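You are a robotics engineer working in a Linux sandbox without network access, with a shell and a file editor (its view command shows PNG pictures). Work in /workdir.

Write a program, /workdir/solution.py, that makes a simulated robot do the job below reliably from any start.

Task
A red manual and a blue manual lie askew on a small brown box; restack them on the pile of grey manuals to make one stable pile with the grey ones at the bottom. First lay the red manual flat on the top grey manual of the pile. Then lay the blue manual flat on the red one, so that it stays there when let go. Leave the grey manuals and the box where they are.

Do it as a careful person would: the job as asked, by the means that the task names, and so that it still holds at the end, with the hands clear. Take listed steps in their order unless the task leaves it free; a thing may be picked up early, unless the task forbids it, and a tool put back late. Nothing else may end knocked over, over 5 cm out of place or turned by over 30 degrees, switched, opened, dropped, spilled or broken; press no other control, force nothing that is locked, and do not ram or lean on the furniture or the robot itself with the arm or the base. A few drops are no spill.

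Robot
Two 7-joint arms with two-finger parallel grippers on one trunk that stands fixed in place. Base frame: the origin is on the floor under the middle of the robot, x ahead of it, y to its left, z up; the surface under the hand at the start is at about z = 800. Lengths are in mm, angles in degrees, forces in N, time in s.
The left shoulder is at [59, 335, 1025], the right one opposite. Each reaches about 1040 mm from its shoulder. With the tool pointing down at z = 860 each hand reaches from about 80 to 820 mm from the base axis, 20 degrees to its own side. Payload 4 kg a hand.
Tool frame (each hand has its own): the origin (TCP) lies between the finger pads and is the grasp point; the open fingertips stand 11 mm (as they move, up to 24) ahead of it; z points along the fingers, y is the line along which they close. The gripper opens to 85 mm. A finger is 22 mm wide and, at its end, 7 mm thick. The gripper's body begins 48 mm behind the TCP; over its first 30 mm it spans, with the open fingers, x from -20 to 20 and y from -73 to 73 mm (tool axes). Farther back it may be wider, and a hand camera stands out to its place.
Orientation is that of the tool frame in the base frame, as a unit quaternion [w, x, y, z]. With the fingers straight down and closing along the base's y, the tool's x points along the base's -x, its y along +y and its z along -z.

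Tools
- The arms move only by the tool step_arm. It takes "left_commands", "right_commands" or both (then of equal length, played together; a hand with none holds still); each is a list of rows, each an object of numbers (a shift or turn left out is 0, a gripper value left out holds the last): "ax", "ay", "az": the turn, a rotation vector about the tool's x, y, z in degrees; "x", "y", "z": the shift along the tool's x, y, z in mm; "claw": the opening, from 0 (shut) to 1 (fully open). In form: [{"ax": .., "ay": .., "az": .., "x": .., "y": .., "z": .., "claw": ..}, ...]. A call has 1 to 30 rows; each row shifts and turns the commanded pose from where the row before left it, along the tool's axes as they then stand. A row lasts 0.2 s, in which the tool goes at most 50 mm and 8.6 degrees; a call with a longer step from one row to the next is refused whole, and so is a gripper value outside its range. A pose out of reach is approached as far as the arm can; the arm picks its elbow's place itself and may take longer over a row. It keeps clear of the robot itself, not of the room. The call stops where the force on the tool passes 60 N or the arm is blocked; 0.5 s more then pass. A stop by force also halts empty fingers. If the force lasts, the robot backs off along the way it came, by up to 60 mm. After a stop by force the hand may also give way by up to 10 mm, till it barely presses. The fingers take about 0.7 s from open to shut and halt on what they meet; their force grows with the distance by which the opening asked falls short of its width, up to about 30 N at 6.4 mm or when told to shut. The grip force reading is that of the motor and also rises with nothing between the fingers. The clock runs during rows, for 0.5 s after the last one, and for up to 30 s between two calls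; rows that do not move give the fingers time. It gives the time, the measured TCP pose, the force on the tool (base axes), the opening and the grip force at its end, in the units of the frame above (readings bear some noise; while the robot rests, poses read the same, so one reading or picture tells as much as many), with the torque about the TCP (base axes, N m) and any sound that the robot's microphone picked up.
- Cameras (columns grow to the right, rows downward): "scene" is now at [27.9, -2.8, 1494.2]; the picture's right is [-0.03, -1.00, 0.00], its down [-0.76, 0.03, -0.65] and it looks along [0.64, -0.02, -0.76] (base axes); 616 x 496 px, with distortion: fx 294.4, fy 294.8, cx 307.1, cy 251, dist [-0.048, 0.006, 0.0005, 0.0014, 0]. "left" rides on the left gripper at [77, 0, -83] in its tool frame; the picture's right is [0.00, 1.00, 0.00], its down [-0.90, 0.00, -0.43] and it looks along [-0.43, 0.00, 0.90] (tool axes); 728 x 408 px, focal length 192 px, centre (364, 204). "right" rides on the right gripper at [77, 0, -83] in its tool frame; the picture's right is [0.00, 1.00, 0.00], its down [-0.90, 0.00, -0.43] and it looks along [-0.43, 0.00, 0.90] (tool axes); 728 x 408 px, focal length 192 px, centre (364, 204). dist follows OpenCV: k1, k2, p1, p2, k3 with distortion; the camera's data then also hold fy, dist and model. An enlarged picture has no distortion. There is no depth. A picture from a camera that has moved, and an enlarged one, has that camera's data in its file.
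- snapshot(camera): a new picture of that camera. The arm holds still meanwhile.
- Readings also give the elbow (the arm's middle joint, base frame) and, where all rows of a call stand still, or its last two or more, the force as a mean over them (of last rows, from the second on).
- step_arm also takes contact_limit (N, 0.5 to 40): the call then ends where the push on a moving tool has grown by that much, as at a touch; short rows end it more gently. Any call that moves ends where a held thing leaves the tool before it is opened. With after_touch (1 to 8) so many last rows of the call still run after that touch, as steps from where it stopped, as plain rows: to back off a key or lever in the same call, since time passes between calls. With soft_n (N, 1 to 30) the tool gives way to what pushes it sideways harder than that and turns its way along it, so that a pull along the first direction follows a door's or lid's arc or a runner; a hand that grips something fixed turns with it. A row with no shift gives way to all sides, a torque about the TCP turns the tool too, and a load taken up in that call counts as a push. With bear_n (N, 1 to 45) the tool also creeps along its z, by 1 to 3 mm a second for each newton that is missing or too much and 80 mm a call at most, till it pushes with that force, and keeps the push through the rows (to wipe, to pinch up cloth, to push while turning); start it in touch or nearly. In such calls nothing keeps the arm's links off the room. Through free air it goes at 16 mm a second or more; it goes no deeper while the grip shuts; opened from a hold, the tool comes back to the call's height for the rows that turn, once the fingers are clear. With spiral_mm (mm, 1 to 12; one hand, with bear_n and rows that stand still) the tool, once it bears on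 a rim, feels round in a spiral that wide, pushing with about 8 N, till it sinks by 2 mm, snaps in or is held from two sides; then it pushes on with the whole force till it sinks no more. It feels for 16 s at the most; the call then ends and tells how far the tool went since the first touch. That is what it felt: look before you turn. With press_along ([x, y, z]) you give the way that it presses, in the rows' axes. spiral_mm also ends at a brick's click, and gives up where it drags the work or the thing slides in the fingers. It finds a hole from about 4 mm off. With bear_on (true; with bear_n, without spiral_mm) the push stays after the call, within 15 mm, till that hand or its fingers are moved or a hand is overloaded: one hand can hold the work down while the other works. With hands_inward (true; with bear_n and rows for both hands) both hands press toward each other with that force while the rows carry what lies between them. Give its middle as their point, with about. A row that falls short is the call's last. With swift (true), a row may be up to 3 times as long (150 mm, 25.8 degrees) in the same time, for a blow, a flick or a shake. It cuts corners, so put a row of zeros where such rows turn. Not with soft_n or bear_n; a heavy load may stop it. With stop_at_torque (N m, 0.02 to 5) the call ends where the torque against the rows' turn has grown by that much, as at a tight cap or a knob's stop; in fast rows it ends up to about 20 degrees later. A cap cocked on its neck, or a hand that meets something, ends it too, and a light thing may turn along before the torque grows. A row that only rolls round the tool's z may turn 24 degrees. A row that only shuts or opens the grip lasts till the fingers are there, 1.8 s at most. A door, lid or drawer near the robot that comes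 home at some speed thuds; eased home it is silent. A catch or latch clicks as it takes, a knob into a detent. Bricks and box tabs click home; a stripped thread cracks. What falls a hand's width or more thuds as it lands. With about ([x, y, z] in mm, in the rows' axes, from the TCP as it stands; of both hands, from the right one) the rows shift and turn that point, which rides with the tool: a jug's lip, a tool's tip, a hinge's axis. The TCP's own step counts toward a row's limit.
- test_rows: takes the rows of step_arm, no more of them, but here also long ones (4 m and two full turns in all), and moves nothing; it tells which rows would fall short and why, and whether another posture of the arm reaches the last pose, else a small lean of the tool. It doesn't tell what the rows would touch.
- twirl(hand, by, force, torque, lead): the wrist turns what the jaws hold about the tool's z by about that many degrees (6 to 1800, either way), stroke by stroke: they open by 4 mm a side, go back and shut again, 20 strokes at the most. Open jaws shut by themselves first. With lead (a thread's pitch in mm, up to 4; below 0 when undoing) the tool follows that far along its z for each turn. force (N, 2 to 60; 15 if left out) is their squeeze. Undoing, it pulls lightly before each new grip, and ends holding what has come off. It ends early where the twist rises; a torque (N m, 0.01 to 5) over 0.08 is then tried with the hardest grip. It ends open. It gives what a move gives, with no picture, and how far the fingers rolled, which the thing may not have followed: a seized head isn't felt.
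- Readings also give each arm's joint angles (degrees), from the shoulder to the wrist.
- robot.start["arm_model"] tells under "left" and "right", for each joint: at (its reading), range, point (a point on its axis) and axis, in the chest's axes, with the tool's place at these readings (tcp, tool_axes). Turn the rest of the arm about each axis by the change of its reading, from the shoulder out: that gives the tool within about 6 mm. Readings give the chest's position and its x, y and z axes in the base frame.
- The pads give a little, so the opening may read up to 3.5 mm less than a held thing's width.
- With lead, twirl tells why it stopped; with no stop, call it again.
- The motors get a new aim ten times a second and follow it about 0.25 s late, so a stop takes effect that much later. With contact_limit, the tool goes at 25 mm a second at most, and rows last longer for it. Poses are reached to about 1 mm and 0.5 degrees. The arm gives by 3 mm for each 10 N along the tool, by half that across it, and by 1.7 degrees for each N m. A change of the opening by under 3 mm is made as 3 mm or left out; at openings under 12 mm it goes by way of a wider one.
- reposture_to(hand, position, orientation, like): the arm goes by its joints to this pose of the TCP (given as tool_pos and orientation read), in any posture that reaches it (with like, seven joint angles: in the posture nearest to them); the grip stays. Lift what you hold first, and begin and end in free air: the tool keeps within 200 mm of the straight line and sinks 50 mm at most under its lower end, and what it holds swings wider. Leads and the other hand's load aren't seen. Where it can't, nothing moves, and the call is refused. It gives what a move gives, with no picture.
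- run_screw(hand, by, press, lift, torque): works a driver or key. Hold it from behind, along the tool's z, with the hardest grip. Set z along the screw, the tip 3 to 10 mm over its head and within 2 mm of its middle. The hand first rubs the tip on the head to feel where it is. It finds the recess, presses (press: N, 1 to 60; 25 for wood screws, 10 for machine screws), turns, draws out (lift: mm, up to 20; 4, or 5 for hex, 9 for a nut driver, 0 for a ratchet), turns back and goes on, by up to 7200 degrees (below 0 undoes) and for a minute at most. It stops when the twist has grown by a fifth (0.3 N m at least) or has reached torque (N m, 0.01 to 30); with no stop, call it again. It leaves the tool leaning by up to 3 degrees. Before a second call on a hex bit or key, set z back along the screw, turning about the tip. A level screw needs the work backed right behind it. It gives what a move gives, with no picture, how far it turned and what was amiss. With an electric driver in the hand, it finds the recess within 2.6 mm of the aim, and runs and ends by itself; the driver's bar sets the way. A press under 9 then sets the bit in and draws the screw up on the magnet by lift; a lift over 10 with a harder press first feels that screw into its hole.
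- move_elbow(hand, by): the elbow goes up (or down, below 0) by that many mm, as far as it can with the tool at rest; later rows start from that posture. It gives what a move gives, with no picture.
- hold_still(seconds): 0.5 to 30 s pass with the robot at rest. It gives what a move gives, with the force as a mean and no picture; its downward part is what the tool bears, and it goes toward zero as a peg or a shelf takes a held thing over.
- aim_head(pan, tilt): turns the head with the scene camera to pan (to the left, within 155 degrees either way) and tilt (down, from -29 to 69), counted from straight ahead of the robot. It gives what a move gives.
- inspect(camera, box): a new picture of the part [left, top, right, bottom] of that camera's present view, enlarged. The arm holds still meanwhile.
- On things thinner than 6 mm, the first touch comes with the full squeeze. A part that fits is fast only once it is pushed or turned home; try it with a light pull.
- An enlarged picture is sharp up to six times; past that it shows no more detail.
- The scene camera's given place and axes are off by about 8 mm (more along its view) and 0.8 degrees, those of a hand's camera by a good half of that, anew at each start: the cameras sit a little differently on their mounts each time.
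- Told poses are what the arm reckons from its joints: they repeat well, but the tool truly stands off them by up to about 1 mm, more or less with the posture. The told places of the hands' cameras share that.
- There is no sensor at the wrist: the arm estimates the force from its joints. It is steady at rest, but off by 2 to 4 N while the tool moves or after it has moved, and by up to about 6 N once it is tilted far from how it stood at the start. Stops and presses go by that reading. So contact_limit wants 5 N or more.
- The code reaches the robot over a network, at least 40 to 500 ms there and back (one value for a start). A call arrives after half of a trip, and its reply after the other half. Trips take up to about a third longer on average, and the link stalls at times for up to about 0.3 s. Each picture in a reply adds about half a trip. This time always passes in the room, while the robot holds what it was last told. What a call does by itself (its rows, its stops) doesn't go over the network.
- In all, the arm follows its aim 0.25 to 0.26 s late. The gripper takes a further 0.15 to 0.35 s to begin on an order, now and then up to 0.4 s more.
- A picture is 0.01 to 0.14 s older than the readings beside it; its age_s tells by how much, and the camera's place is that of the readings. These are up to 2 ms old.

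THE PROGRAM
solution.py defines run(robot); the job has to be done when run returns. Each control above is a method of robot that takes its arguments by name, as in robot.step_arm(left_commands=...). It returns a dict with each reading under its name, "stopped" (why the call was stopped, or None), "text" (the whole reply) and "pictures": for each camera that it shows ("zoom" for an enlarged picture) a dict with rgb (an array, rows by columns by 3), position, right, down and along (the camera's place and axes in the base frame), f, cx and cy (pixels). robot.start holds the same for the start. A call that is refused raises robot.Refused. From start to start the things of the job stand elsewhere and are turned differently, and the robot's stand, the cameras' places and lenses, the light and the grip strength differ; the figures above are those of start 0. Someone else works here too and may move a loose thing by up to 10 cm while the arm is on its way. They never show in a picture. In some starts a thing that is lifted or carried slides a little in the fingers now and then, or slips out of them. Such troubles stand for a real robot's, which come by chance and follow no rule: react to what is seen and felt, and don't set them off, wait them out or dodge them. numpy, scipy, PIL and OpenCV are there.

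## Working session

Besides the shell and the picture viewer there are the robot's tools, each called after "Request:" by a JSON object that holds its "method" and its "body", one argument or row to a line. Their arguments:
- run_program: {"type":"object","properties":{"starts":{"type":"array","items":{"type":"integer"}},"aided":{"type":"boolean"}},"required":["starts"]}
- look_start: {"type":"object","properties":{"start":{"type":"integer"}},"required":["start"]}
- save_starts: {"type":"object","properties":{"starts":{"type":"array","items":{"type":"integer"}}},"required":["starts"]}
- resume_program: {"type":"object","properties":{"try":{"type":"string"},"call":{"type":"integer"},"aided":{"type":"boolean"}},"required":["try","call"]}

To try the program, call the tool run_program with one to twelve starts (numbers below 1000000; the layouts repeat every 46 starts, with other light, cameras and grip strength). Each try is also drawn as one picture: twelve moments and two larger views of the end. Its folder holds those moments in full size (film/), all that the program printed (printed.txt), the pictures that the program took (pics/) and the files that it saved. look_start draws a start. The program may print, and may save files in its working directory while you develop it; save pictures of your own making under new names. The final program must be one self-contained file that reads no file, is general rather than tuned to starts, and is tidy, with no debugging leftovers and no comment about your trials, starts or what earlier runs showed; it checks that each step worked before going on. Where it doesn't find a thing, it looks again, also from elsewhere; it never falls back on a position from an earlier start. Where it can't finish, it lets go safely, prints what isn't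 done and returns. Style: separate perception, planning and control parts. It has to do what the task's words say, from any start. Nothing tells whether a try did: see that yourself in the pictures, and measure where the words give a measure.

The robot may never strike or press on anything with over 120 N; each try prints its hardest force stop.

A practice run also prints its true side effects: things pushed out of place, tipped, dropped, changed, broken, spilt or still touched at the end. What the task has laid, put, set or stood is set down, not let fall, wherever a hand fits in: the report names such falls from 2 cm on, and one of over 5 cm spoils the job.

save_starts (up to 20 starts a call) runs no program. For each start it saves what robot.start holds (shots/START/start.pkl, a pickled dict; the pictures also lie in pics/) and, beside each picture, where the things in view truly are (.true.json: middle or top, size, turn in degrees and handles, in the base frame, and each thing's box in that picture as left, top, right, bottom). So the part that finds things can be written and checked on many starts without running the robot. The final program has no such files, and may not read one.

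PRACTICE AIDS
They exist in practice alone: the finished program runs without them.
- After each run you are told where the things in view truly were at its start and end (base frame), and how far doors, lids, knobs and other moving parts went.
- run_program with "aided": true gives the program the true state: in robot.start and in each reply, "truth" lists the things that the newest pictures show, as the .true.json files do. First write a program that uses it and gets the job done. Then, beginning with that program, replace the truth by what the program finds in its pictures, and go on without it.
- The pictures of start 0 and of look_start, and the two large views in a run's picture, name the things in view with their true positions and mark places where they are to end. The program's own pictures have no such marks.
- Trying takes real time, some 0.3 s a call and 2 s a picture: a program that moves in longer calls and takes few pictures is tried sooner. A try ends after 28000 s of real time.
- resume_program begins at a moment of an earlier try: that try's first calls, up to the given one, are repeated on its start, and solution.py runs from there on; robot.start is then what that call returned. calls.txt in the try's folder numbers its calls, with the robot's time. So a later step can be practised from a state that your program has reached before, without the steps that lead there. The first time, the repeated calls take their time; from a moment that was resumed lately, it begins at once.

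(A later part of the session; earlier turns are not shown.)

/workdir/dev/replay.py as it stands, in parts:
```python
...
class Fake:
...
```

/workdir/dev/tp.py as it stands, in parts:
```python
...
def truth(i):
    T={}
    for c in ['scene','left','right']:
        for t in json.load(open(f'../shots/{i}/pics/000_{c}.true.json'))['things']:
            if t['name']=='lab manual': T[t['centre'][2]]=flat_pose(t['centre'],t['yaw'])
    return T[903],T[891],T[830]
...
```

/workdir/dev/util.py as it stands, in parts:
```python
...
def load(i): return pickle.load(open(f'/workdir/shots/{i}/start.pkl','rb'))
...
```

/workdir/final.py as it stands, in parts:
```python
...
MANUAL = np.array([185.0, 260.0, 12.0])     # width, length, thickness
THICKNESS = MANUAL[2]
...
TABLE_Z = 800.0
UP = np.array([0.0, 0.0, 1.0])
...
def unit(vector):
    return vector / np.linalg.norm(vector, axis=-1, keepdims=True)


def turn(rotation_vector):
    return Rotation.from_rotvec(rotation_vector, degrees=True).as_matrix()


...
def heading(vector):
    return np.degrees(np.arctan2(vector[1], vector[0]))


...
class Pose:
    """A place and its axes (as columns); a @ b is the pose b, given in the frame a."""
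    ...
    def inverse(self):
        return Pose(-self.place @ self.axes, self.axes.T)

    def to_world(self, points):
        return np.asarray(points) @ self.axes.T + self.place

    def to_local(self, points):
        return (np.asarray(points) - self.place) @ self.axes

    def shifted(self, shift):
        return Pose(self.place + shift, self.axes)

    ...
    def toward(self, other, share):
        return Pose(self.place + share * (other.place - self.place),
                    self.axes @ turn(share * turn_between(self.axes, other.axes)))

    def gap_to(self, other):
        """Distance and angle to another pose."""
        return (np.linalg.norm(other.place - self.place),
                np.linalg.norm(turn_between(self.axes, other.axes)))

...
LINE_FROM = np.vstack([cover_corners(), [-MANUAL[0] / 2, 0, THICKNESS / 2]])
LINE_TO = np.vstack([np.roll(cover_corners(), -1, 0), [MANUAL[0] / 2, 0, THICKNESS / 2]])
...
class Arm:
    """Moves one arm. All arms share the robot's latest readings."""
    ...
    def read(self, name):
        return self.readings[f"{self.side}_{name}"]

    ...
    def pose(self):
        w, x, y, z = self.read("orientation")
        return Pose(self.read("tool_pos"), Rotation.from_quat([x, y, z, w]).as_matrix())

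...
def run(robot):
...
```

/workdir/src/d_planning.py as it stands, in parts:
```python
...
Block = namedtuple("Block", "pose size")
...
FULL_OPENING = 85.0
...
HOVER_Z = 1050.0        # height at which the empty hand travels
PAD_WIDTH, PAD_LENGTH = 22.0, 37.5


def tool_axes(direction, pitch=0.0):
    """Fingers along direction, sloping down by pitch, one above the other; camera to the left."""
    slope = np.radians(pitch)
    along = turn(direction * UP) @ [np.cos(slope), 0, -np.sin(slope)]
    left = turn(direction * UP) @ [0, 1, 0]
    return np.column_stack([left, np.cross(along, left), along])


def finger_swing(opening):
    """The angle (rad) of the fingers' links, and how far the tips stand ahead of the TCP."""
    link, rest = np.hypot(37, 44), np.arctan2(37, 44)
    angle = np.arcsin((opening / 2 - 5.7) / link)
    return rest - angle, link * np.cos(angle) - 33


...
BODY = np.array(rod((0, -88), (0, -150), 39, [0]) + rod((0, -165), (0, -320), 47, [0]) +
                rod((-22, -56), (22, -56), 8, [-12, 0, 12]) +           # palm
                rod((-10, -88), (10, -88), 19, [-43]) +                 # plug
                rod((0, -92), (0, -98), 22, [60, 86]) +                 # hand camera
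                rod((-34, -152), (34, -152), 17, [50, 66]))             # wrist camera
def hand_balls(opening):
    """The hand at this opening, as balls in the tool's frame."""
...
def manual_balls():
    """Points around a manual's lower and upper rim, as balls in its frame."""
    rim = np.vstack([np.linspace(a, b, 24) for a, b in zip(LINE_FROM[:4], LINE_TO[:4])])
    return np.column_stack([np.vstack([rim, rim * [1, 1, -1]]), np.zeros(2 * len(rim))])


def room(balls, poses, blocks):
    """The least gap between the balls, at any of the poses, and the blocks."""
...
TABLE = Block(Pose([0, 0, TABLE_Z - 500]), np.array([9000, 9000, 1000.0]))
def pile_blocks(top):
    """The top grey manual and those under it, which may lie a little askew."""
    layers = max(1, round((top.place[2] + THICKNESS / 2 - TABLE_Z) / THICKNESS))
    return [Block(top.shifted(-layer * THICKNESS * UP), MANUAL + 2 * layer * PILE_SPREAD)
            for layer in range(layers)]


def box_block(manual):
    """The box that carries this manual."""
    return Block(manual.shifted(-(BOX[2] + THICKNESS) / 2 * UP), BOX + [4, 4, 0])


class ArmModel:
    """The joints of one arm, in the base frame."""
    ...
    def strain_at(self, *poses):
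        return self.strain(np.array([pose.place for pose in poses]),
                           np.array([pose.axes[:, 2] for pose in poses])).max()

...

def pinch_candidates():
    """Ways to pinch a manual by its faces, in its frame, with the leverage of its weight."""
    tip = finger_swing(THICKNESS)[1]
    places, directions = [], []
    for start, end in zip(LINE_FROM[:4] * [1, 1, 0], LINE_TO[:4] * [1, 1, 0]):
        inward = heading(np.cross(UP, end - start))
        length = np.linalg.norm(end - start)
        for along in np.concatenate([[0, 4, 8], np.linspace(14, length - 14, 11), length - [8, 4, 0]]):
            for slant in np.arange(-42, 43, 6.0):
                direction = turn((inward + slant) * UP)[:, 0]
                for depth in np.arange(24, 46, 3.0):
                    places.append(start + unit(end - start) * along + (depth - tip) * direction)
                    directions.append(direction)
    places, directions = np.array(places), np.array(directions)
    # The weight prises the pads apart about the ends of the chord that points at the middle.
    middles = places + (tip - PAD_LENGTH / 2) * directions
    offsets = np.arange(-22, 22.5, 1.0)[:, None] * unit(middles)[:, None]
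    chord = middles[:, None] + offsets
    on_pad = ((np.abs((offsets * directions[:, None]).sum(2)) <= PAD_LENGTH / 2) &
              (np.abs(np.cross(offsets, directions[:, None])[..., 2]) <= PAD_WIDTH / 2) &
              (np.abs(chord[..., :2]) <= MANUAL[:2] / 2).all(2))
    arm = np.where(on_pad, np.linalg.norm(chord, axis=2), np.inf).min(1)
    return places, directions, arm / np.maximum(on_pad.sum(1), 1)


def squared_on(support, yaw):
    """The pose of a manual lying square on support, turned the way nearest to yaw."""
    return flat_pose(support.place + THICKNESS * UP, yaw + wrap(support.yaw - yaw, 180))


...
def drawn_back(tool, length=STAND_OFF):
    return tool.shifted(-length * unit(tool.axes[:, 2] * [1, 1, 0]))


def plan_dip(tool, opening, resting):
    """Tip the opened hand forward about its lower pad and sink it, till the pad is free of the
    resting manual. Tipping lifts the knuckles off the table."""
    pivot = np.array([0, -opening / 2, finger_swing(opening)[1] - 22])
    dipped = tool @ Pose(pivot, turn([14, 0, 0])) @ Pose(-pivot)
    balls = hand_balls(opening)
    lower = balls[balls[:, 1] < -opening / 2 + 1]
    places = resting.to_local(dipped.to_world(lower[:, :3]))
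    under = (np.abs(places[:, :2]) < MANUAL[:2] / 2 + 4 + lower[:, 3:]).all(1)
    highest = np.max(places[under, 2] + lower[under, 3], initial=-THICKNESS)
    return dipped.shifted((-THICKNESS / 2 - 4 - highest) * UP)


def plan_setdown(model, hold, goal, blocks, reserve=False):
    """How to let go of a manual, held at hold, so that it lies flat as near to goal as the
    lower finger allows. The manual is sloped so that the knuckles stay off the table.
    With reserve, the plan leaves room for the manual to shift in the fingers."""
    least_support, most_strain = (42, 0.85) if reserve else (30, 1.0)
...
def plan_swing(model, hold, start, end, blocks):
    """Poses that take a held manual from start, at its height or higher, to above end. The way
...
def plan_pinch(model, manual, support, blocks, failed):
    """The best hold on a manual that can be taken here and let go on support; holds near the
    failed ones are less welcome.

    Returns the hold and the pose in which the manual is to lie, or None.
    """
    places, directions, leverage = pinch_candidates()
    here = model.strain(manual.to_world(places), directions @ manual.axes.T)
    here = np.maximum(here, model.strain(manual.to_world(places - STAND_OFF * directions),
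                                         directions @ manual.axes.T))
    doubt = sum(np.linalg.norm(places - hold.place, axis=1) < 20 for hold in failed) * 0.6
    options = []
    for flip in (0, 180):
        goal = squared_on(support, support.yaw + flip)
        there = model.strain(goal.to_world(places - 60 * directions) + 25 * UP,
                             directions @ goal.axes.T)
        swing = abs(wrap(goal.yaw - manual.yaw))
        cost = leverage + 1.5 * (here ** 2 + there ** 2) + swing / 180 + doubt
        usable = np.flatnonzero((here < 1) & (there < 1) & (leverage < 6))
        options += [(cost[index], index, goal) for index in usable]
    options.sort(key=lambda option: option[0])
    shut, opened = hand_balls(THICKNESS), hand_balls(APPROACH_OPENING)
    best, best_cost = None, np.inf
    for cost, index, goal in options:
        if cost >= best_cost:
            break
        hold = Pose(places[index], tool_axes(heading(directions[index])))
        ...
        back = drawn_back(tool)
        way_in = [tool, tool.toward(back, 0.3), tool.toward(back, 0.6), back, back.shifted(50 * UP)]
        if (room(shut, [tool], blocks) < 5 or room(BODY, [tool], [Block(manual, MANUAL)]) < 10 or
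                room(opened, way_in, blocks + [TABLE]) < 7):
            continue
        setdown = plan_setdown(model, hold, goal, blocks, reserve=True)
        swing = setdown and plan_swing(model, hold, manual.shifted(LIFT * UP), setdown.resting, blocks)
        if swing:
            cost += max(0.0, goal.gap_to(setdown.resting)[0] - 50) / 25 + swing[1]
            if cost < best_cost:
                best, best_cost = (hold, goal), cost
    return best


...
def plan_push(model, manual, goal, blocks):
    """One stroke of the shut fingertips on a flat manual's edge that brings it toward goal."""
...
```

Request:
{"method": "run_program", "body": {
  "starts": [46,47,49,50,53,54,58,59,61,62,69,71]
}}

```text
start 46: the program ran to its end; ended at 263 s after 142 calls; force stops 0; side effects: none; picture: runs/011_start46/film.png
truly, at the start (base frame, mm): lab manual middle [629.0, 49.0, 903.0], turned -30.0 degrees; lab manual middle [867.0, 406.0, 830.0], turned 49.0 degrees; lab manual middle [636.0, 42.0, 891.0], turned -45.0 degrees; burn paper box middle [636.0, 42.0, 842.0], turned -45.0 degrees
truly, at the end (base frame, mm): lab manual middle [868.0, 409.0, 842.0], turned 49.0 degrees; lab manual middle [868.0, 405.0, 830.0], turned 49.0 degrees; lab manual middle [866.0, 407.0, 854.0], turned 50.0 degrees; burn paper box middle [636.0, 42.0, 842.0], turned -45.0 degrees; tied lead coil middle [895.0, -47.0, 828.0], turned -8.0 degrees
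Done: the red manual lies on the grey pile and the blue one on the red.

start 47: the program ran to its end; ended at 241 s after 142 calls; force stops 0; side effects: none; picture: runs/011_start47/film.png
truly, at the start (base frame, mm): lab manual middle [559.0, 50.0, 903.0], turned -30.0 degrees; lab manual middle [881.0, 401.0, 830.0], turned 49.0 degrees; lab manual middle [566.0, 43.0, 891.0], turned -45.0 degrees; burn paper box middle [566.0, 43.0, 842.0], turned -45.0 degrees
truly, at the end (base frame, mm): lab manual middle [882.0, 404.0, 842.0], turned 50.0 degrees; lab manual middle [881.0, 400.0, 830.0], turned 49.0 degrees; lab manual middle [881.0, 404.0, 854.0], turned 50.0 degrees; burn paper box middle [566.0, 43.0, 842.0], turned -45.0 degrees
Done: the red manual lies on the grey pile and the blue one on the red.

start 49: the program ran to its end; ended at 245 s after 147 calls; force stops 0; side effects: none; picture: runs/011_start49/film.png
truly, at the start (base frame, mm): lab manual middle [629.0, 49.0, 903.0], turned -30.0 degrees; lab manual middle [950.0, 398.0, 830.0], turned 49.0 degrees; lab manual middle [636.0, 42.0, 891.0], turned -45.0 degrees; burn paper box middle [636.0, 42.0, 842.0], turned -45.0 degrees
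truly, at the end (base frame, mm): lab manual middle [951.0, 402.0, 842.0], turned 49.0 degrees; lab manual middle [950.0, 397.0, 830.0], turned 49.0 degrees; lab manual middle [949.0, 403.0, 854.0], turned 49.0 degrees; burn paper box middle [636.0, 42.0, 842.0], turned -45.0 degrees
  NONE 50 locate grey
Done: the red manual lies on the grey pile and the blue one on the red.

start 50: the program ran to its end; ended at 251 s after 138 calls; force stops 0; side effects: none; picture: runs/011_start50/film.png
truly, at the start (base frame, mm): lab manual middle [629.0, 50.0, 903.0], turned -30.0 degrees; lab manual middle [777.0, 226.0, 830.0], turned 49.0 degrees; lab manual middle [636.0, 43.0, 891.0], turned -45.0 degrees; burn paper box middle [636.0, 43.0, 842.0], turned -45.0 degrees; lab manual middle [777.0, 226.0, 818.0], turned 42.0 degrees; lab manual middle [777.0, 226.0, 806.0], turned 35.0 degrees
truly, at the end (base frame, mm): lab manual middle [777.0, 227.0, 842.0], turned 49.0 degrees; lab manual middle [778.0, 225.0, 830.0], turned 49.0 degrees; lab manual middle [775.0, 228.0, 854.0], turned -131.0 degrees; burn paper box middle [636.0, 43.0, 842.0], turned -45.0 degrees; tied lead coil middle [805.0, -227.0, 828.0], turned -8.0 degrees; tied lead coil middle [812.0, -36.0, 828.0], turned 66.0 degrees; tied lead coil middle [805.0, -227.0, 809.0], turned -45.0 degrees; tied lead coil middle [812.0, -36.0, 809.0], turned 29.0 degrees
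Done: the red manual lies on the grey pile and the blue one on the red.

start 53: the program ran to its end; ended at 221 s after 140 calls; force stops 0; side effects: none; picture: runs/011_start53/film.png
truly, at the start (base frame, mm): lab manual middle [700.0, 49.0, 903.0], turned -30.0 degrees; lab manual middle [1027.0, 404.0, 830.0], turned 49.0 degrees; lab manual middle [707.0, 42.0, 891.0], turned -45.0 degrees; burn paper box middle [707.0, 42.0, 842.0], turned -45.0 degrees
truly, at the end (base frame, mm): lab manual middle [1028.0, 408.0, 842.0], turned 49.0 degrees; lab manual middle [1027.0, 404.0, 830.0], turned 49.0 degrees; lab manual middle [1026.0, 404.0, 854.0], turned 49.0 degrees; burn paper box middle [707.0, 42.0, 842.0], turned -45.0 degrees
Done: the red manual lies on the grey pile and the blue one on the red.

start 54: the program ran to its end; ended at 232 s after 142 calls; force stops 0; side effects: none; picture: runs/011_start54/film.png
truly, at the start (base frame, mm): lab manual middle [665.0, 85.0, 903.0], turned -30.0 degrees; lab manual middle [866.0, 315.0, 830.0], turned 49.0 degrees; lab manual middle [672.0, 78.0, 891.0], turned -45.0 degrees; burn paper box middle [672.0, 78.0, 842.0], turned -45.0 degrees
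truly, at the end (base frame, mm): lab manual middle [868.0, 319.0, 842.0], turned 50.0 degrees; lab manual middle [867.0, 314.0, 830.0], turned 49.0 degrees; lab manual middle [865.0, 317.0, 854.0], turned 49.0 degrees; burn paper box middle [672.0, 78.0, 842.0], turned -45.0 degrees; tied lead coil middle [894.0, -138.0, 828.0], turned -8.0 degrees
Done: the red manual lies on the grey pile and the blue one on the red.

start 58: the program ran to its end; ended at 238 s after 142 calls; force stops 0; side effects: none; picture: runs/011_start58/film.png
truly, at the start (base frame, mm): lab manual middle [665.0, 85.0, 903.0], turned -30.0 degrees; lab manual middle [911.0, 359.0, 830.0], turned 49.0 degrees; lab manual middle [672.0, 78.0, 891.0], turned -45.0 degrees
truly, at the end (base frame, mm): lab manual middle [912.0, 364.0, 842.0], turned 50.0 degrees; lab manual middle [911.0, 359.0, 830.0], turned 49.0 degrees; lab manual middle [910.0, 363.0, 854.0], turned 50.0 degrees; burn paper box middle [672.0, 78.0, 842.0], turned -45.0 degrees
Done: the red manual lies on the grey pile and the blue one on the red.

start 59: the program ran to its end; ended at 303 s after 171 calls; force stops 0; side effects: none; picture: runs/011_start59/film.png
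truly, at the start (base frame, mm): lab manual middle [700.0, 50.0, 903.0], turned -30.0 degrees; lab manual middle [957.0, 336.0, 830.0], turned 49.0 degrees; lab manual middle [707.0, 43.0, 891.0], turned -45.0 degrees; burn paper box middle [707.0, 43.0, 842.0], turned -45.0 degrees
truly, at the end (base frame, mm): lab manual middle [958.0, 338.0, 842.0], turned 50.0 degrees; lab manual middle [958.0, 335.0, 830.0], turned 49.0 degrees; lab manual middle [955.0, 341.0, 854.0], turned 50.0 degrees; burn paper box middle [707.0, 43.0, 842.0], turned -45.0 degrees
Starting over with the blue manual: it can't be let go as it is held
Done: the red manual lies on the grey pile and the blue one on the red.

start 61: the program ran to its end; ended at 246 s after 142 calls; force stops 0; side effects: none; picture: runs/011_start61/film.png
truly, at the start (base frame, mm): lab manual middle [629.0, 50.0, 903.0], turned -30.0 degrees; lab manual middle [934.0, 383.0, 830.0], turned 49.0 degrees; lab manual middle [636.0, 43.0, 891.0], turned -45.0 degrees; burn paper box middle [636.0, 43.0, 842.0], turned -45.0 degrees
truly, at the end (base frame, mm): lab manual middle [935.0, 387.0, 842.0], turned 50.0 degrees; lab manual middle [934.0, 383.0, 830.0], turned 49.0 degrees; lab manual middle [931.0, 384.0, 854.0], turned 50.0 degrees; burn paper box middle [636.0, 43.0, 842.0], turned -45.0 degrees
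Done: the red manual lies on the grey pile and the blue one on the red.

start 62: the program ran to its end; ended at 232 s after 137 calls; force stops 0; side effects: none; picture: runs/011_start62/film.png
truly, at the start (base frame, mm): lab manual middle [629.0, 49.0, 903.0], turned -30.0 degrees; lab manual middle [774.0, 222.0, 830.0], turned 49.0 degrees; lab manual middle [636.0, 42.0, 891.0], turned -45.0 degrees; burn paper box middle [636.0, 42.0, 842.0], turned -45.0 degrees; lab manual middle [774.0, 222.0, 818.0], turned 42.0 degrees
truly, at the end (base frame, mm): lab manual middle [775.0, 224.0, 842.0], turned 49.0 degrees; lab manual middle [774.0, 221.0, 830.0], turned 49.0 degrees; lab manual middle [772.0, 223.0, 854.0], turned -132.0 degrees; burn paper box middle [636.0, 42.0, 842.0], turned -45.0 degrees; tied lead coil middle [802.0, -231.0, 828.0], turned -8.0 degrees; tied lead coil middle [809.0, -40.0, 828.0], turned 66.0 degrees; tied lead coil middle [802.0, -231.0, 809.0], turned -45.0 degrees; tied lead coil middle [809.0, -40.0, 809.0], turned 29.0 degrees
Done: the red manual lies on the grey pile and the blue one on the red.

start 69: the program ran to its end; ended at 250 s after 142 calls; force stops 0; side effects: none; picture: runs/011_start69/film.png
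truly, at the start (base frame, mm): lab manual middle [665.0, 85.0, 903.0], turned -30.0 degrees; lab manual middle [850.0, 299.0, 830.0], turned 49.0 degrees; lab manual middle [672.0, 78.0, 891.0], turned -45.0 degrees; burn paper box middle [672.0, 78.0, 842.0], turned -45.0 degrees
truly, at the end (base frame, mm): lab manual middle [850.0, 301.0, 842.0], turned 49.0 degrees; lab manual middle [850.0, 298.0, 830.0], turned 49.0 degrees; lab manual middle [849.0, 299.0, 854.0], turned 49.0 degrees; burn paper box middle [672.0, 78.0, 842.0], turned -45.0 degrees; tied lead coil middle [878.0, -154.0, 828.0], turned -8.0 degrees; tied lead coil middle [885.0, 37.0, 828.0], turned 66.0 degrees; tied lead coil middle [878.0, -154.0, 809.0], turned -45.0 degrees
Done: the red manual lies on the grey pile and the blue one on the red.

start 71: the program ran to its end; ended at 282 s after 140 calls; force stops 0; side effects: none; picture: runs/011_start71/film.png
truly, at the start (base frame, mm): lab manual middle [629.0, 50.0, 903.0], turned -30.0 degrees; lab manual middle [1008.0, 457.0, 830.0], turned 49.0 degrees; lab manual middle [636.0, 43.0, 891.0], turned -45.0 degrees; burn paper box middle [636.0, 43.0, 842.0], turned -45.0 degrees
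truly, at the end (base frame, mm): lab manual middle [1010.0, 461.0, 842.0], turned 49.0 degrees; lab manual middle [1009.0, 457.0, 830.0], turned 49.0 degrees; lab manual middle [1009.0, 460.0, 854.0], turned 49.0 degrees; burn paper box middle [636.0, 43.0, 842.0], turned -45.0 degrees
Done: the red manual lies on the grey pile and the blue one on the red.
```

```bash
cd /workdir && sed -n "/== pinch \['blue/,\$p" runs/011_start59/brief.txt | cut -c1-130 | grep -v 'inspec' | head -40; echo; grep -n -B6 -A12 'locate grey None' runs/011_start49/brief.txt | cut -c1-130
cat > tmp/a.py <<'EOF'
exec(open('/workdir/dev/replay.py').read())
Arm.check_arrival=lambda *a:None
src=open('/workdir/src/d_planning.py').read()
def explain(model, hold, goal, blocks):
    rise = max(8.0, TABLE_Z + 66 - (goal.place[2] - THICKNESS / 2))
    opening = min(THICKNESS + 2 * (rise + 2), FULL_OPENING)
    pull_back = finger_swing(THICKNESS)[1] - finger_swing(opening)[1]
    shut, opened, rim = hand_balls(THICKNESS), hand_balls(opening), manual_balls()
    others = [block for block in blocks if block.pose.place[2] > goal.place[2] - THICKNESS / 2]
    print('hold',hold.place,heading(hold.axes[:,2]),hold.axes[2]*57)
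    for overhang in np.arange(40, 81, 5.0):
        for axis in (1, 0):
            half = MANUAL[axis] / 2
            if half - overhang < 30 or abs(hold.place[axis]) < half - 45: continue
            outward = np.sign(hold.place[axis]) * np.eye(3)[axis]
            resting = goal @ Pose(overhang * outward)
            hinge = -half * outward - THICKNESS / 2 * UP
            slope = np.degrees(np.arcsin(rise / (2 * half)))
            touching = resting @ Pose(hinge, turn(slope * np.cross(outward, UP))) @ Pose(-hinge)
            touching = drawn_back(touching @ hold, -pull_back) @ hold.inverse()
            tool = touching @ hold
            dipped = plan_dip(tool, opening, resting)
            way_out = [tool] + [drawn_back(dipped, length) for length in (0, 15, 30, 50)]
            print(overhang,axis,np.array([10*model.strain_at(tool, drawn_back(tool, 50)),room(shut, [tool], blocks),room(rim, [touching], others),room(opened, way_out, blocks),room(opened, [tool, dipped], [TABLE])]))
_ps=plan_setdown; seen=[]
def plan_setdown(model, hold, goal, blocks, reserve=False):
    o=_ps(model, hold, goal, blocks, reserve)
    if not reserve and o is None and not seen: seen.append(1); explain(model,hold,goal,blocks)
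    return o
r=Fake('/workdir/runs/011_start59',until=125)
try: run(r)
except End as e: print('end',e)
EOF
python3 tmp/a.py
```

```text
== pinch ['blue']
#88 step_a l t151.8 p[828,460,1050] F[0,1,-3] w0.0/17.4 q[-29,53,-1,50,-62,65,2] e1278  
#89 repost l t163.4 p[670,213,1030] F[-1,0,-2] w0.0/16.6 q[-20,48,-1,89,96,-80,-134] e1309  
#90 step_a l t164.9 p[670,213,1030] F[-1,0,-2] w44.1/0.0 q[-20,48,-1,89,96,-80,-134] e1309  
   -> locate blue [706.8,42.8,891.0]-45.0/0.2
#93 step_a l t168.4 p[669,213,891] F[-1,1,-2] w44.1/0.0 q[-22,69,-4,86,91,-86,-115] e1175  
   -> locate blue [706.8,42.8,891.0]-45.0/0.2
#96 step_a l t174.1 p[692,152,892] F[-1,2,-3] w44.1/0.1 q[-16,70,-7,84,86,-81,-116] e1172  
#97 step_a l t176.2 p[692,152,891] F[-2,1,-2] w12.2/21.4 q[-16,70,-7,84,86,-81,-116] e1170  
== carry ['red']
#98 step_a l t178.0 p[693,152,913] F[-2,1,-5] w12.2/21.0 q[-16,67,-7,85,86,-80,-117] e1190  
   -> locate blue [711.4,38.5,911.9]-44.2/1.1
   -> locate red [957.9,339.1,841.8]49.5/0.0
#103 step_a l t184.2 p[724,236,913] F[-1,1,-5] w14.1/21.2 q[-15,63,-16,117,30,-82,-79] e1217  
   -> locate blue [815.7,166.0,903.8]-1.2/5.8
   -> locate red [957.9,339.1,841.8]49.5/0.0
== stand_clear []
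#108 step_a l t190.3 p[690,156,910] F[-2,2,-6] w12.2/20.4 q[-18,71,-10,88,82,-83,-110] e1166  
#109 step_a l t192.5 p[689,157,889] F[-2,1,-6] w12.2/21.2 q[-18,73,-9,86,83,-84,-110] e1148  
#110 step_a l t194.0 p[689,158,890] F[-1,0,-2] w43.7/0.0 q[-18,73,-9,85,84,-84,-110] e1148  
#111 step_a l t198.6 p[663,217,890] F[-1,0,-2] w43.7/0.1 q[-24,72,-7,87,89,-88,-110] e1152  
#112 step_a l t201.4 p[663,217,1050] F[-2,2,-2] w43.7/0.0 q[-25,53,-8,93,88,-87,-123] e1278  
#113 repost l t206.3 p[480,560,1060] F[1,1,-2] w43.7/0.0 q[-63,18,2,120,100,-65,-46] e1425  
   -> locate blue [705.7,41.3,891.0]-45.8/0.2
   -> locate red [957.8,338.9,841.9]49.5/0.0
== pinch ['blue']
#118 repost l t215.0 p[706,239,1030] F[-2,1,-2] w43.7/0.0 q[-20,52,-1,77,98,-83,-141] e1283  
#119 step_a l t216.0 p[706,239,1030] F[-2,1,-2] w43.7/0.0 q[-20,52,-1,77,98,-83,-141] e1283  
   -> locate blue [705.6,41.3,891.1]-45.8/0.2
#122 step_a l t219.6 p[706,239,890] F[-1,2,-1] w43.7/0.1 q[-23,72,-5,74,94,-87,-124] e1152  
   -> locate blue [705.6,41.3,891.0]-45.8/0.2
#125 step_a l t225.1 p[728,178,892] F[-2,2,-2] w43.7/0.1 q[-18,73,-7,73,90,-82,-124] e1151  
#126 step_a l t226.6 p[728,178,892] F[-2,2,-2] w12.2/21.0 q[-18,73,-7,73,90,-82,-124] e1151  
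== carry ['red']
#127 step_a l t228.4 p[729,178,913] F[-2,2,-6] w12.2/21.3 q[-17,70,-6,74,89,-82,-125] e1168  
   -> locate blue [706.3,41.3,912.0]-45.6/1.0
   -> locate red [957.9,339.1,841.8]49.5/0.0
#132 step_a l t234.4 p[726,315,913] F[0,1,-5] w12.2/20.5 q[-23,62,-11,114,40,-81,-85] e1220  
   -> locate blue [812.3,206.5,912.6]2.0/0.7
   -> locate red [957.9,339.1,841.9]49.5/0.0

57-#46 inspec right 
58-   -> locate red [829.5,238.3,921.9]8.1/1.3
59-#47 inspec scene 
60-#48 inspec right 
61-#49 inspec scene 
62-#50 inspec right 
63:   -> locate grey None
64-#51 inspec scene 
65-#52 inspec right 
66-#53 inspec scene 
67-#54 inspec right 
68-   -> rediscover grey [951.8,399.1,828.1]48.9/0.2
69-#55 step_a l t96.3 p[763,444,925] F[-2,-2,-6] w12.0/32.4 q[-12,64,-22,108,-22,-89,-68] e1214  
70-#56 inspec scene 
71-#57 inspec right 
72-   -> locate red [914.1,432.3,923.1]48.7/0.8
73-   -> locate_covered grey [949.9,396.9,830.0]48.9/0.0
74-#58 step_a l t99.8 p[774,446,881] F[-1,-1,-4] w12.3/31.4 q[-11,67,-19,104,-23,-86,-64] e1188  
75-#59 inspec scene 
hold [-93.4  68.3  -2. ] -21.094576194643146 [ 0.1 56.7  5.6]
40.0 0 [ 0.  12.6  inf  5.   0.9]
45.0 0 [ 0.  16.7  inf  6.1  0.9]
50.0 0 [ 0.  21.1  inf  9.9  0.9]
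55.0 0 [ 0.  25.8  inf 13.4  0.9]
60.0 0 [ 0.  28.8  inf 16.3  0.9]
Starting over with the blue manual: it can't be let go as it is held
end 
```

```bash
cd /workdir && cp -r src src_v1 && python3 - <<'EOF'
p='src/d_planning.py'; s=open(p).read()
i=s.index("def pinch_candidates():"); j=s.index("def squared_on(")
s=s[:i]+'''def leverage(places, directions):
    """How many times a manual's weight the pads must press with, to keep it level in a hold.
    The weight prises them apart about the ends of the chord that points at its middle."""
    middles = places + (finger_swing(THICKNESS)[1] - PAD_LENGTH / 2) * directions
    offsets = np.arange(-22, 22.5, 1.0)[:, None] * unit(middles)[:, None]
    chord = middles[:, None] + offsets
    on_pad = ((np.abs((offsets * directions[:, None]).sum(2)) <= PAD_LENGTH / 2) &
              (np.abs(np.cross(offsets, directions[:, None])[..., 2]) <= PAD_WIDTH / 2) &
              (np.abs(chord[..., :2]) <= MANUAL[:2] / 2).all(2))
    arm = np.where(on_pad, np.linalg.norm(chord, axis=2), np.inf).min(1)
    return arm / np.maximum(on_pad.sum(1), 1)


def pinch_candidates():
    """Places and directions, in a manual's frame, for pinching it by its faces."""
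    tip = finger_swing(THICKNESS)[1]
    places, directions = [], []
    for start, end in zip(LINE_FROM[:4] * [1, 1, 0], LINE_TO[:4] * [1, 1, 0]):
        inward = heading(np.cross(UP, end - start))
        length = np.linalg.norm(end - start)
        for along in np.concatenate([[0, 4, 8], np.linspace(14, length - 14, 15), length - [8, 4, 0]]):
            for slant in np.arange(-42, 43, 6.0):
                direction = turn((inward + slant) * UP)[:, 0]
                for depth in np.arange(24, 55, 3.0):
                    places.append(start + unit(end - start) * along + (depth - tip) * direction)
                    directions.append(direction)
    return np.array(places), np.array(directions)


'''+s[j:]
s=s.replace("    places, directions, leverage = pinch_candidates()\n","    places, directions = pinch_candidates()\n    load = leverage(places + SLIDE * unit(places), directions)\n")
s=s.replace("cost = leverage + 1.5","cost = load + 1.5").replace("(leverage < 6)","(load < 8)")
s=s.replace("PAD_WIDTH, PAD_LENGTH = 22.0, 37.5\n","PAD_WIDTH, PAD_LENGTH = 22.0, 37.5\nSLIDE = 12.0            # a hold has to stand a slide of this length\n")
s=s.replace("cost += max(0.0, goal.gap_to(setdown.resting)[0] - 50) / 25 + swing[1]","cost += max(0.0, goal.gap_to(setdown.resting)[0] - 50) / 100 + swing[1]")
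open(p,'w').write(s)
EOF
cat > dev/tp2.py <<'EOF'
from tp import *
def lev(h,s): return leverage((h.place+s*unit(h.place))[None],h.axes[:,2][None])[0]
for i in map(int,sys.argv[1:]):
    s=pickle.load(open(f'../shots/{i}/start.pkl','rb')); M=ArmModel(s,'left'); red,blue,grey=truth(i)
    b=[Block(blue,MANUAL),box_block(blue)]+pile_blocks(grey)
    r2=squared_on(grey,0); b2=[box_block(blue),Block(r2,MANUAL)]+pile_blocks(grey)
    for name,m,sup,B in (('red',red,grey,b),('red+30',red@Pose([-18,24,0]),grey,b),('blue',blue,r2,b2)):
        t=time.time(); p=plan_pinch(M,m,sup,B,[]); t=time.time()-t
        if not p: print(i,name,'NONE',t); continue
        hold,goal=p[:2]; sd=plan_setdown(M,hold,goal,B); tool=m@hold; t2=sd.touching@hold
        path,st=plan_swing(M,hold,m.shifted(22*UP),sd.resting,B); pu=plan_push(M,sd.resting,goal,B); op=hand_balls(sd.opening)
        print(i,name,hold.place[:2],round(heading(hold.axes[:,2])),'lev %.1f %.1f %.1f'%(lev(hold,0),lev(hold,12),lev(hold,20)),'pick %d'%(heading(tool.axes[:,2])),'place %d'%(heading(t2.axes[:,2])),'over',goal.to_local(sd.resting.place)[:2],'bow %.0f %.1f z%.0f'%(path[12].gap_to(path[0].toward(path[-1],.5))[0],st,path[0].place[2]),'table %.1f %.1f'%(room(op,[t2],[TABLE]),room(op,[sd.dipped],[TABLE])),pu and 'push %d'%heading(pu.end.axes[:,2]),'t %.1f'%t,flush=True)
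EOF
cd dev; (OMP_NUM_THREADS=1 timeout 500 python3 tp2.py 0 5 7 4 > ../tmp/tp_0.txt 2>&1 &); OMP_NUM_THREADS=1 timeout 500 python3 tp2.py 13 2 11 28 17; sleep 20; cat ../tmp/tp_0.txt
```

```text
13 red [-87.5 113.8] -24 lev 3.0 5.0 7.6 pick -53 place 25 over [ 0. 60.] bow 30 0.1 z925 table 1.9 2.4 push -40 t 0.7
13 red+30 [-83.2 115.2] -36 lev 3.0 4.3 6.3 pick -65 place 13 over [ 0. 60.] bow 0 0.0 z925 table 2.9 4.2 push -40 t 6.5
13 blue [-65.5  87.4] -24 lev 1.9 2.2 2.4 pick -69 place 25 over [-0. 85.] bow 0 0.0 z913 table 2.6 1.6 push -40 t 0.7
2 red [-87.5 113.8] -24 lev 3.0 5.0 7.6 pick -53 place 25 over [ 0. 60.] bow 90 0.7 z925 table 1.9 2.4 push -40 t 0.8
2 red+30 [-84.4 113.4] -18 lev 3.2 4.5 6.6 pick -48 place 31 over [-0. 55.] bow 120 0.3 z925 table 1.4 2.2 push -40 t 5.1
2 blue [-65.5  87.4] -24 lev 1.9 2.2 2.4 pick -69 place 25 over [-0. 85.] bow 60 0.6 z913 table 2.6 1.6 push -40 t 13.4
11 red [-87.3 114.3] -18 lev 3.3 5.5 8.8 pick -48 place 31 over [-0. 55.] bow 90 1.1 z925 table 1.5 3.3 push -40 t 1.0
11 red+30 [-84.4 113.4] -18 lev 3.2 4.5 6.6 pick -48 place 31 over [-0. 55.] bow 150 0.9 z925 table 1.4 2.2 push -40 t 2.6
11 blue [  20.3 -101.9] 72 lev 1.8 2.1 2.7 pick 26 place -59 over [ -0. -75.] bow 150 1.4 z973 table 6.8 2.4 push -41 t 22.1
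28 red [-87.3 114.3] -18 lev 3.3 5.5 8.8 pick -48 place 31 over [-0. 55.] bow 120 1.4 z945 table 1.5 3.3 push -40 t 1.4
28 red+30 [-84.4 113.4] -18 lev 3.2 4.5 6.6 pick -48 place 31 over [-0. 55.] bow 150 1.0 z925 table 1.4 2.2 push -40 t 2.6
28 blue [  20.3 -101.9] 72 lev 1.8 2.1 2.7 pick 26 place -59 over [ -0. -75.] bow 150 1.4 z973 table 6.8 2.4 push -41 t 16.1
17 red [-87.5 113.8] -24 lev 3.0 5.0 7.6 pick -53 place 25 over [ 0. 60.] bow 90 0.9 z925 table 1.9 2.4 push -40 t 0.7
17 red+30 [-84.4 113.4] -18 lev 3.2 4.5 6.6 pick -48 place 31 over [-0. 55.] bow 150 0.4 z925 table 1.4 2.2 push -40 t 2.7
17 blue [  20.3 -101.9] 72 lev 1.8 2.1 2.7 pick 26 place -59 over [ -0. -75.] bow 120 1.2 z973 table 6.8 2.4 push -41 t 15.8
0 red [-87.5 113.8] -24 lev 3.0 5.0 7.6 pick -53 place 25 over [ 0. 60.] bow 90 0.4 z925 table 1.9 2.4 push -40 t 0.8
0 red+30 [-84.4 113.4] -18 lev 3.2 4.5 6.6 pick -48 place 31 over [-0. 55.] bow 120 0.2 z925 table 1.4 2.2 push -40 t 6.8
0 blue [-65.5  87.4] -24 lev 1.9 2.2 2.4 pick -69 place 25 over [-0. 85.] bow 90 0.2 z913 table 2.6 1.6 push -40 t 1.8
5 red [-87.5 113.8] -24 lev 3.0 5.0 7.6 pick -99 place -19 over [ 0. 60.] bow 0 0.0 z925 table 1.9 2.4 push -41 t 0.7
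5 red+30 [-84.4 113.4] -18 lev 3.2 4.5 6.6 pick -93 place -13 over [ 0. 55.] bow 0 0.0 z925 table 1.4 2.2 push -41 t 5.8
5 blue [-84.2  81.1] -12 lev 2.4 3.7 5.6 pick -101 place -8 over [-50.   0.] bow 0 0.1 z913 table 10.4 18.4 push -11 t 1.0
7 red [-87.5 113.8] -24 lev 3.0 5.0 7.6 pick -53 place 25 over [ 0. 60.] bow 0 0.0 z925 table 1.9 2.4 push -10 t 0.7
7 red+30 [-83.2 115.2] -36 lev 3.0 4.3 6.3 pick -65 place 13 over [ 0. 60.] bow 0 0.0 z925 table 2.9 4.2 push -10 t 7.3
7 blue [-65.5  87.4] -24 lev 1.9 2.2 2.4 pick -69 place 25 over [-0. 85.] bow 0 0.0 z913 table 2.6 1.6 push -10 t 0.7
4 red [-87.5 113.8] -24 lev 3.0 5.0 7.6 pick -53 place 25 over [ 0. 60.] bow 90 1.0 z925 table 1.9 2.4 push -40 t 0.9
4 red+30 [-84.4 113.4] -18 lev 3.2 4.5 6.6 pick -48 place 31 over [-0. 55.] bow 150 0.5 z925 table 1.4 2.2 push -40 t 3.6
4 blue [  20.3 -101.9] 72 lev 1.8 2.1 2.7 pick 26 place -59 over [ -0. -75.] bow 120 1.3 z973 table 6.8 2.4 push -41 t 21.2
```

```bash
cd /workdir && cat > tmp/a.py <<'EOF'
import os; os.chdir('/workdir/dev'); import sys; sys.path.insert(0,'.')
from tp import *
i=2
s=pickle.load(open(f'../shots/{i}/start.pkl','rb')); model=ArmModel(s,'left'); red,blue,grey=truth(i)
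blocks=[Block(blue,MANUAL),box_block(blue)]+pile_blocks(grey); goal=squared_on(grey,49)
def lev(h,s): return leverage((h.place+s*unit(h.place))[None],h.axes[:,2][None])[0]
for x,y,d in ((-68,100,-36),(-66,104,-24),(-72,104,-45),(-66,94,-24)):
  hold=Pose([x,y,0],tool_axes(d)); print(x,y,d,'lev',lev(hold,0),lev(hold,12),lev(hold,20))
  for sh in ((-18,24),(-25,15),(-30,25),(-35,10)):
    m=red@Pose([*sh,0]); tool=m@hold; back=drawn_back(tool)
    print('   pick',sh,np.array([room(hand_balls(12),[tool],blocks),room(BODY,[tool],[Block(m,MANUAL)]),room(hand_balls(44),[tool,back],blocks+[TABLE])]),end='')
  print()
  for extra in (0,4,8):
    rise = max(8.0, TABLE_Z + 66 - (goal.place[2] - THICKNESS / 2))+extra
    opening = min(THICKNESS + 2 * (rise + 2), FULL_OPENING)
    pull_back = finger_swing(THICKNESS)[1] - finger_swing(opening)[1]
    shut, opened, rim = hand_balls(THICKNESS), hand_balls(opening), manual_balls()
    others = [block for block in blocks if block.pose.place[2] > goal.place[2] - THICKNESS / 2]
    for overhang in (70,80,90):
            axis=1; half = MANUAL[axis] / 2
            outward = np.sign(hold.place[axis]) * np.eye(3)[axis]
            resting = goal @ Pose(overhang * outward)
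            hinge = -half * outward - THICKNESS / 2 * UP
            slope = np.degrees(np.arcsin(rise / (2 * half)))
            touching = resting @ Pose(hinge, turn(slope * np.cross(outward, UP))) @ Pose(-hinge)
            touching = drawn_back(touching @ hold, -pull_back) @ hold.inverse()
            tool = touching @ hold
            dipped = plan_dip(tool, opening, resting)
            way_out = [tool] + [drawn_back(dipped, length) for length in (0, 15, 30, 50)]
            print('  ',extra,opening,overhang,np.array([10*model.strain_at(tool, drawn_back(tool, 50)),room(shut, [tool], blocks),room(opened, way_out, blocks),room(opened, [tool], [TABLE]),room(opened, [dipped], [TABLE])]))
EOF
python3 tmp/a.py
```

```text
-68 100 -36 lev 2.330400617340443 2.6230460800430704 2.8181467402541207
   pick (-18, 24) [ 5.8 10.7  8.9]   pick (-25, 15) [10.2 10.7 13. ]   pick (-30, 25) [17.6 10.7 20.2]   pick (-35, 10) [18.6 10.7 21.1]
   0 76.0 70 [ 8.2 19.4  0.   1.1 -6.1]
   0 76.0 80 [ 9.2 26.2 10.   1.1 -6.1]
   0 76.0 90 [10.2 34.5 20.   1.1 -6.1]
   4 84.0 70 [ 8.2 20.7  0.7  1.3 -6.8]
   4 84.0 80 [ 9.2 26.9 10.7  1.3 -6.8]
   4 84.0 90 [10.2 34.5 20.7  1.3 -6.8]
   8 85.0 70 [ 8.4 22.8  1.   4.8 -7.1]
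   8 85.0 80 [ 9.4 28.9 11.   4.8 -7.1]
   8 85.0 90 [10.4 36.  21.   4.8 -7.1]
-66 104 -24 lev 2.549683852922204 2.857275717400484 3.619136930177512
   pick (-18, 24) [ 5.8 13.2  9. ]   pick (-25, 15) [10.2 13.2 13.1]   pick (-30, 25) [17.6 13.2 20.3]   pick (-35, 10) [18.6 13.2 21.3]
   0 76.0 70 [ 2.9 26.   7.1  0.8 -6.4]
   0 76.0 80 [ 4.  34.1 17.1  0.8 -6.4]
   0 76.0 90 [ 5.1 41.5 27.1  0.8 -6.4]
   4 84.0 70 [ 2.9 27.3  7.8  0.8 -7.2]
   4 84.0 80 [ 4.  34.7 17.8  0.8 -7.2]
   4 84.0 90 [ 5.1 42.9 27.8  0.8 -7.2]
   8 85.0 70 [ 3.  29.5  8.1  4.2 -7.5]
   8 85.0 80 [ 4.2 36.3 18.1  4.2 -7.5]
   8 85.0 90 [ 5.3 44.4 28.1  4.2 -7.5]
-72 104 -45 lev 2.6115302436265333 2.91921245384714 3.384696123443803
   pick (-18, 24) [10.8 15.4 13.4]   pick (-25, 15) [15.2 15.4 17.7]   pick (-30, 25) [22.6 15.4 25. ]   pick (-35, 10) [23.6 15.4 25.9]
   0 76.0 70 [11.1 20.2  2.3  2.2 -5.8]
   0 76.0 80 [12.  27.1 12.3  2.2 -5.8]
   0 76.0 90 [13.  35.5 22.3  2.2 -5.8]
   4 84.0 70 [11.1 21.6  2.9  2.5 -6.5]
   4 84.0 80 [12.  27.5 12.9  2.5 -6.5]
   4 84.0 90 [12.9 35.2 22.9  2.5 -6.5]
   8 85.0 70 [11.3 23.6  3.2  6.2 -6.7]
   8 85.0 80 [12.2 29.5 13.2  6.2 -6.7]
   8 85.0 90 [13.1 36.6 23.2  6.2 -6.7]
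-66 94 -24 lev 2.194474606446742 2.4870626285404165 2.6821310446352418
   pick (-18, 24) [ 3.2 11.8  6.8]   pick (-25, 15) [ 7.6 11.8 10.7]   pick (-30, 25) [15.  11.8 17.8]   pick (-35, 10) [16.  11.8 18.7]
   0 76.0 70 [ 1.8 18.7 -2.8 -0.4 -6.4]
   0 76.0 80 [ 2.9 25.3  7.2 -0.4 -6.4]
   0 76.0 90 [ 4.  33.6 17.2 -0.4 -6.4]
   4 84.0 70 [ 1.7 19.8 -2.1 -0.5 -7.2]
   4 84.0 80 [ 2.9 26.4  7.9 -0.5 -7.2]
   4 84.0 90 [ 4.  34.  17.9 -0.5 -7.2]
   8 85.0 70 [ 1.9 21.9 -1.8  2.7 -7.5]
   8 85.0 80 [ 3.  28.4  8.2  2.7 -7.5]
   8 85.0 90 [ 4.1 35.5 18.2  2.7 -7.5]
```

```bash
cd /workdir && python3 - <<'EOF'
p='src/d_planning.py'; s=open(p).read()
i=s.index("def plan_dip("); j=s.index("def plan_setdown(")
s=s[:i]+'''def plan_dip(tool, opening, resting):
    """Tip the opened hand forward about its lower pad and sink it, till the finger is free of
    the resting manual. Of the ways to tip it, the one that keeps farthest off the table."""
    pivot = np.array([0, -opening / 2, finger_swing(opening)[1] - 22])
    balls = hand_balls(opening)
    lower = balls[balls[:, 1] < 0]
    poses = []
    for pitch in (8, 11, 14, 17):
        dipped = Pose(tool.to_world(pivot), tool_axes(heading(tool.axes[:, 2]), pitch)) @ Pose(-pivot)
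        places = resting.to_local(dipped.to_world(lower[:, :3]))
        under = (np.abs(places[:, :2]) < MANUAL[:2] / 2 + 2 + lower[:, 3:] / 2).all(1)
        highest = np.max(places[under, 2] + lower[under, 3], initial=-THICKNESS)
        poses.append(dipped.shifted((-THICKNESS / 2 - 3.5 - highest) * UP))
    return max(poses, key=lambda pose: room(lower, [pose], [TABLE]))


'''+s[j:]
s=s.replace("rise = max(8.0, TABLE_Z + 66 - (goal.place[2] - THICKNESS / 2))","rise = max(8.0, TABLE_Z + 73 - (goal.place[2] - THICKNESS / 2))")
open(p,'w').write(s)
EOF
cd dev; (OMP_NUM_THREADS=1 timeout 500 python3 tp2.py 0 5 7 4 > ../tmp/tp_0.txt 2>&1 &); sed -i 's/red@Pose(\[-18,24,0\])/red@Pose([-32,14,0])/' tp2.py;  OMP_NUM_THREADS=1 timeout 500 python3 tp2.py 13 2 11 28 17; sleep 20; cat ../tmp/tp_0.txt
```

```text
13 red [-87.5 113.8] -24 lev 3.0 5.0 7.6 pick -53 place 25 over [ 0. 60.] bow 30 0.1 z925 table 4.6 6.1 push -40 t 0.6
13 red+30 [-78.7  94.9] -18 lev 2.6 2.9 4.0 pick -48 place 31 over [ 0. 75.] bow 30 0.1 z925 table 1.3 5.2 push -40 t 2.7
13 blue [-65.5  87.4] -24 lev 1.9 2.2 2.4 pick -69 place 25 over [ 0. 80.] bow 0 0.0 z913 table 9.0 2.0 push -40 t 0.6
2 red [-87.5 113.8] -24 lev 3.0 5.0 7.6 pick -53 place 25 over [ 0. 60.] bow 90 0.7 z925 table 4.6 6.1 push -40 t 0.7
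2 red+30 [-79.2 110.1] -24 lev 2.6 3.3 4.5 pick -53 place 25 over [ 0. 60.] bow 120 0.5 z925 table 4.1 5.2 push -40 t 2.3
2 blue [-65.5  87.4] -24 lev 1.9 2.2 2.4 pick -69 place 25 over [ 0. 80.] bow 60 0.5 z913 table 9.0 2.0 push -40 t 9.5
11 red [-87.3 114.3] -18 lev 3.3 5.5 8.8 pick -48 place 31 over [-0. 55.] bow 90 1.1 z925 table 4.1 7.4 push -40 t 0.9
11 red+30 [-78.7  94.9] -18 lev 2.6 2.9 4.0 pick -48 place 31 over [ 0. 75.] bow 150 0.9 z925 table 1.3 5.2 push -40 t 1.6
11 blue [  20.3 -101.9] 72 lev 1.8 2.1 2.7 pick 26 place -59 over [  0. -70.] bow 150 1.4 z973 table 14.9 5.4 push -41 t 18.8
28 red [-90.2 121. ] -24 lev 3.7 6.2 10.4 pick -53 place 25 over [ 0. 45.] bow 150 1.2 z925 table 5.6 8.8 push -40 t 0.8
28 red+30 [-78.7 111.5] -18 lev 3.3 4.2 6.1 pick -48 place 31 over [ 0. 60.] bow 120 1.1 z925 table 3.7 5.2 push -40 t 2.1
28 blue [  20.3 -101.9] 72 lev 1.8 2.1 2.7 pick 26 place -59 over [  0. -70.] bow 150 1.4 z973 table 14.9 5.4 push -41 t 16.4
17 red [-87.5 113.8] -24 lev 3.0 5.0 7.6 pick -53 place 25 over [ 0. 60.] bow 90 0.9 z925 table 4.6 6.1 push -40 t 0.7
17 red+30 [-78.7  94.9] -18 lev 2.6 2.9 4.0 pick -48 place 31 over [ 0. 75.] bow 120 0.5 z925 table 1.3 5.2 push -40 t 2.1
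17 blue [  20.3 -101.9] 72 lev 1.8 2.1 2.7 pick 26 place -59 over [  0. -70.] bow 120 1.2 z973 table 14.9 5.4 push -41 t 17.4
0 red [-87.5 113.8] -24 lev 3.0 5.0 7.6 pick -53 place 25 over [ 0. 60.] bow 90 0.4 z925 table 4.6 6.1 push -40 t 0.7
0 red+30 [-79.2 110.1] -24 lev 2.6 3.3 4.5 pick -53 place 25 over [ 0. 60.] bow 120 0.3 z925 table 4.1 5.2 push -40 t 4.0
0 blue [-65.5  87.4] -24 lev 1.9 2.2 2.4 pick -69 place 25 over [ 0. 80.] bow 90 0.2 z913 table 9.0 2.0 push -40 t 1.1
5 red [-87.5 113.8] -24 lev 3.0 5.0 7.6 pick -99 place -19 over [ 0. 60.] bow 0 0.0 z925 table 4.6 6.1 push -41 t 0.5
5 red+30 [-78.7  94.9] -18 lev 2.6 2.9 4.0 pick -93 place -13 over [ 0. 75.] bow 0 0.0 z925 table 1.3 5.2 push -41 t 2.7
5 blue [-84.2  81.1] -12 lev 2.4 3.7 5.6 pick -101 place -8 over [-50.   0.] bow 0 0.1 z913 table 18.0 19.4 push -11 t 1.1
7 red [-87.5 113.8] -24 lev 3.0 5.0 7.6 pick -53 place 25 over [ 0. 60.] bow 0 0.0 z925 table 4.6 6.1 push -10 t 0.5
7 red+30 [-78.7  94.9] -18 lev 2.6 2.9 4.0 pick -48 place 31 over [ 0. 75.] bow 0 0.0 z925 table 1.3 5.2 push -10 t 2.9
7 blue [-65.5  87.4] -24 lev 1.9 2.2 2.4 pick -69 place 25 over [ 0. 80.] bow 0 0.0 z913 table 9.0 2.0 push -10 t 0.6
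4 red [-87.5 113.8] -24 lev 3.0 5.0 7.6 pick -53 place 25 over [ 0. 60.] bow 90 1.0 z925 table 4.6 6.1 push -40 t 0.8
4 red+30 [-78.7  94.9] -18 lev 2.6 2.9 4.0 pick -48 place 31 over [ 0. 75.] bow 120 0.6 z925 table 1.3 5.2 push -40 t 1.9
4 blue [  20.3 -101.9] 72 lev 1.8 2.1 2.7 pick 26 place -59 over [  0. -70.] bow 120 1.2 z973 table 14.9 5.4 push -41 t 17.1
```

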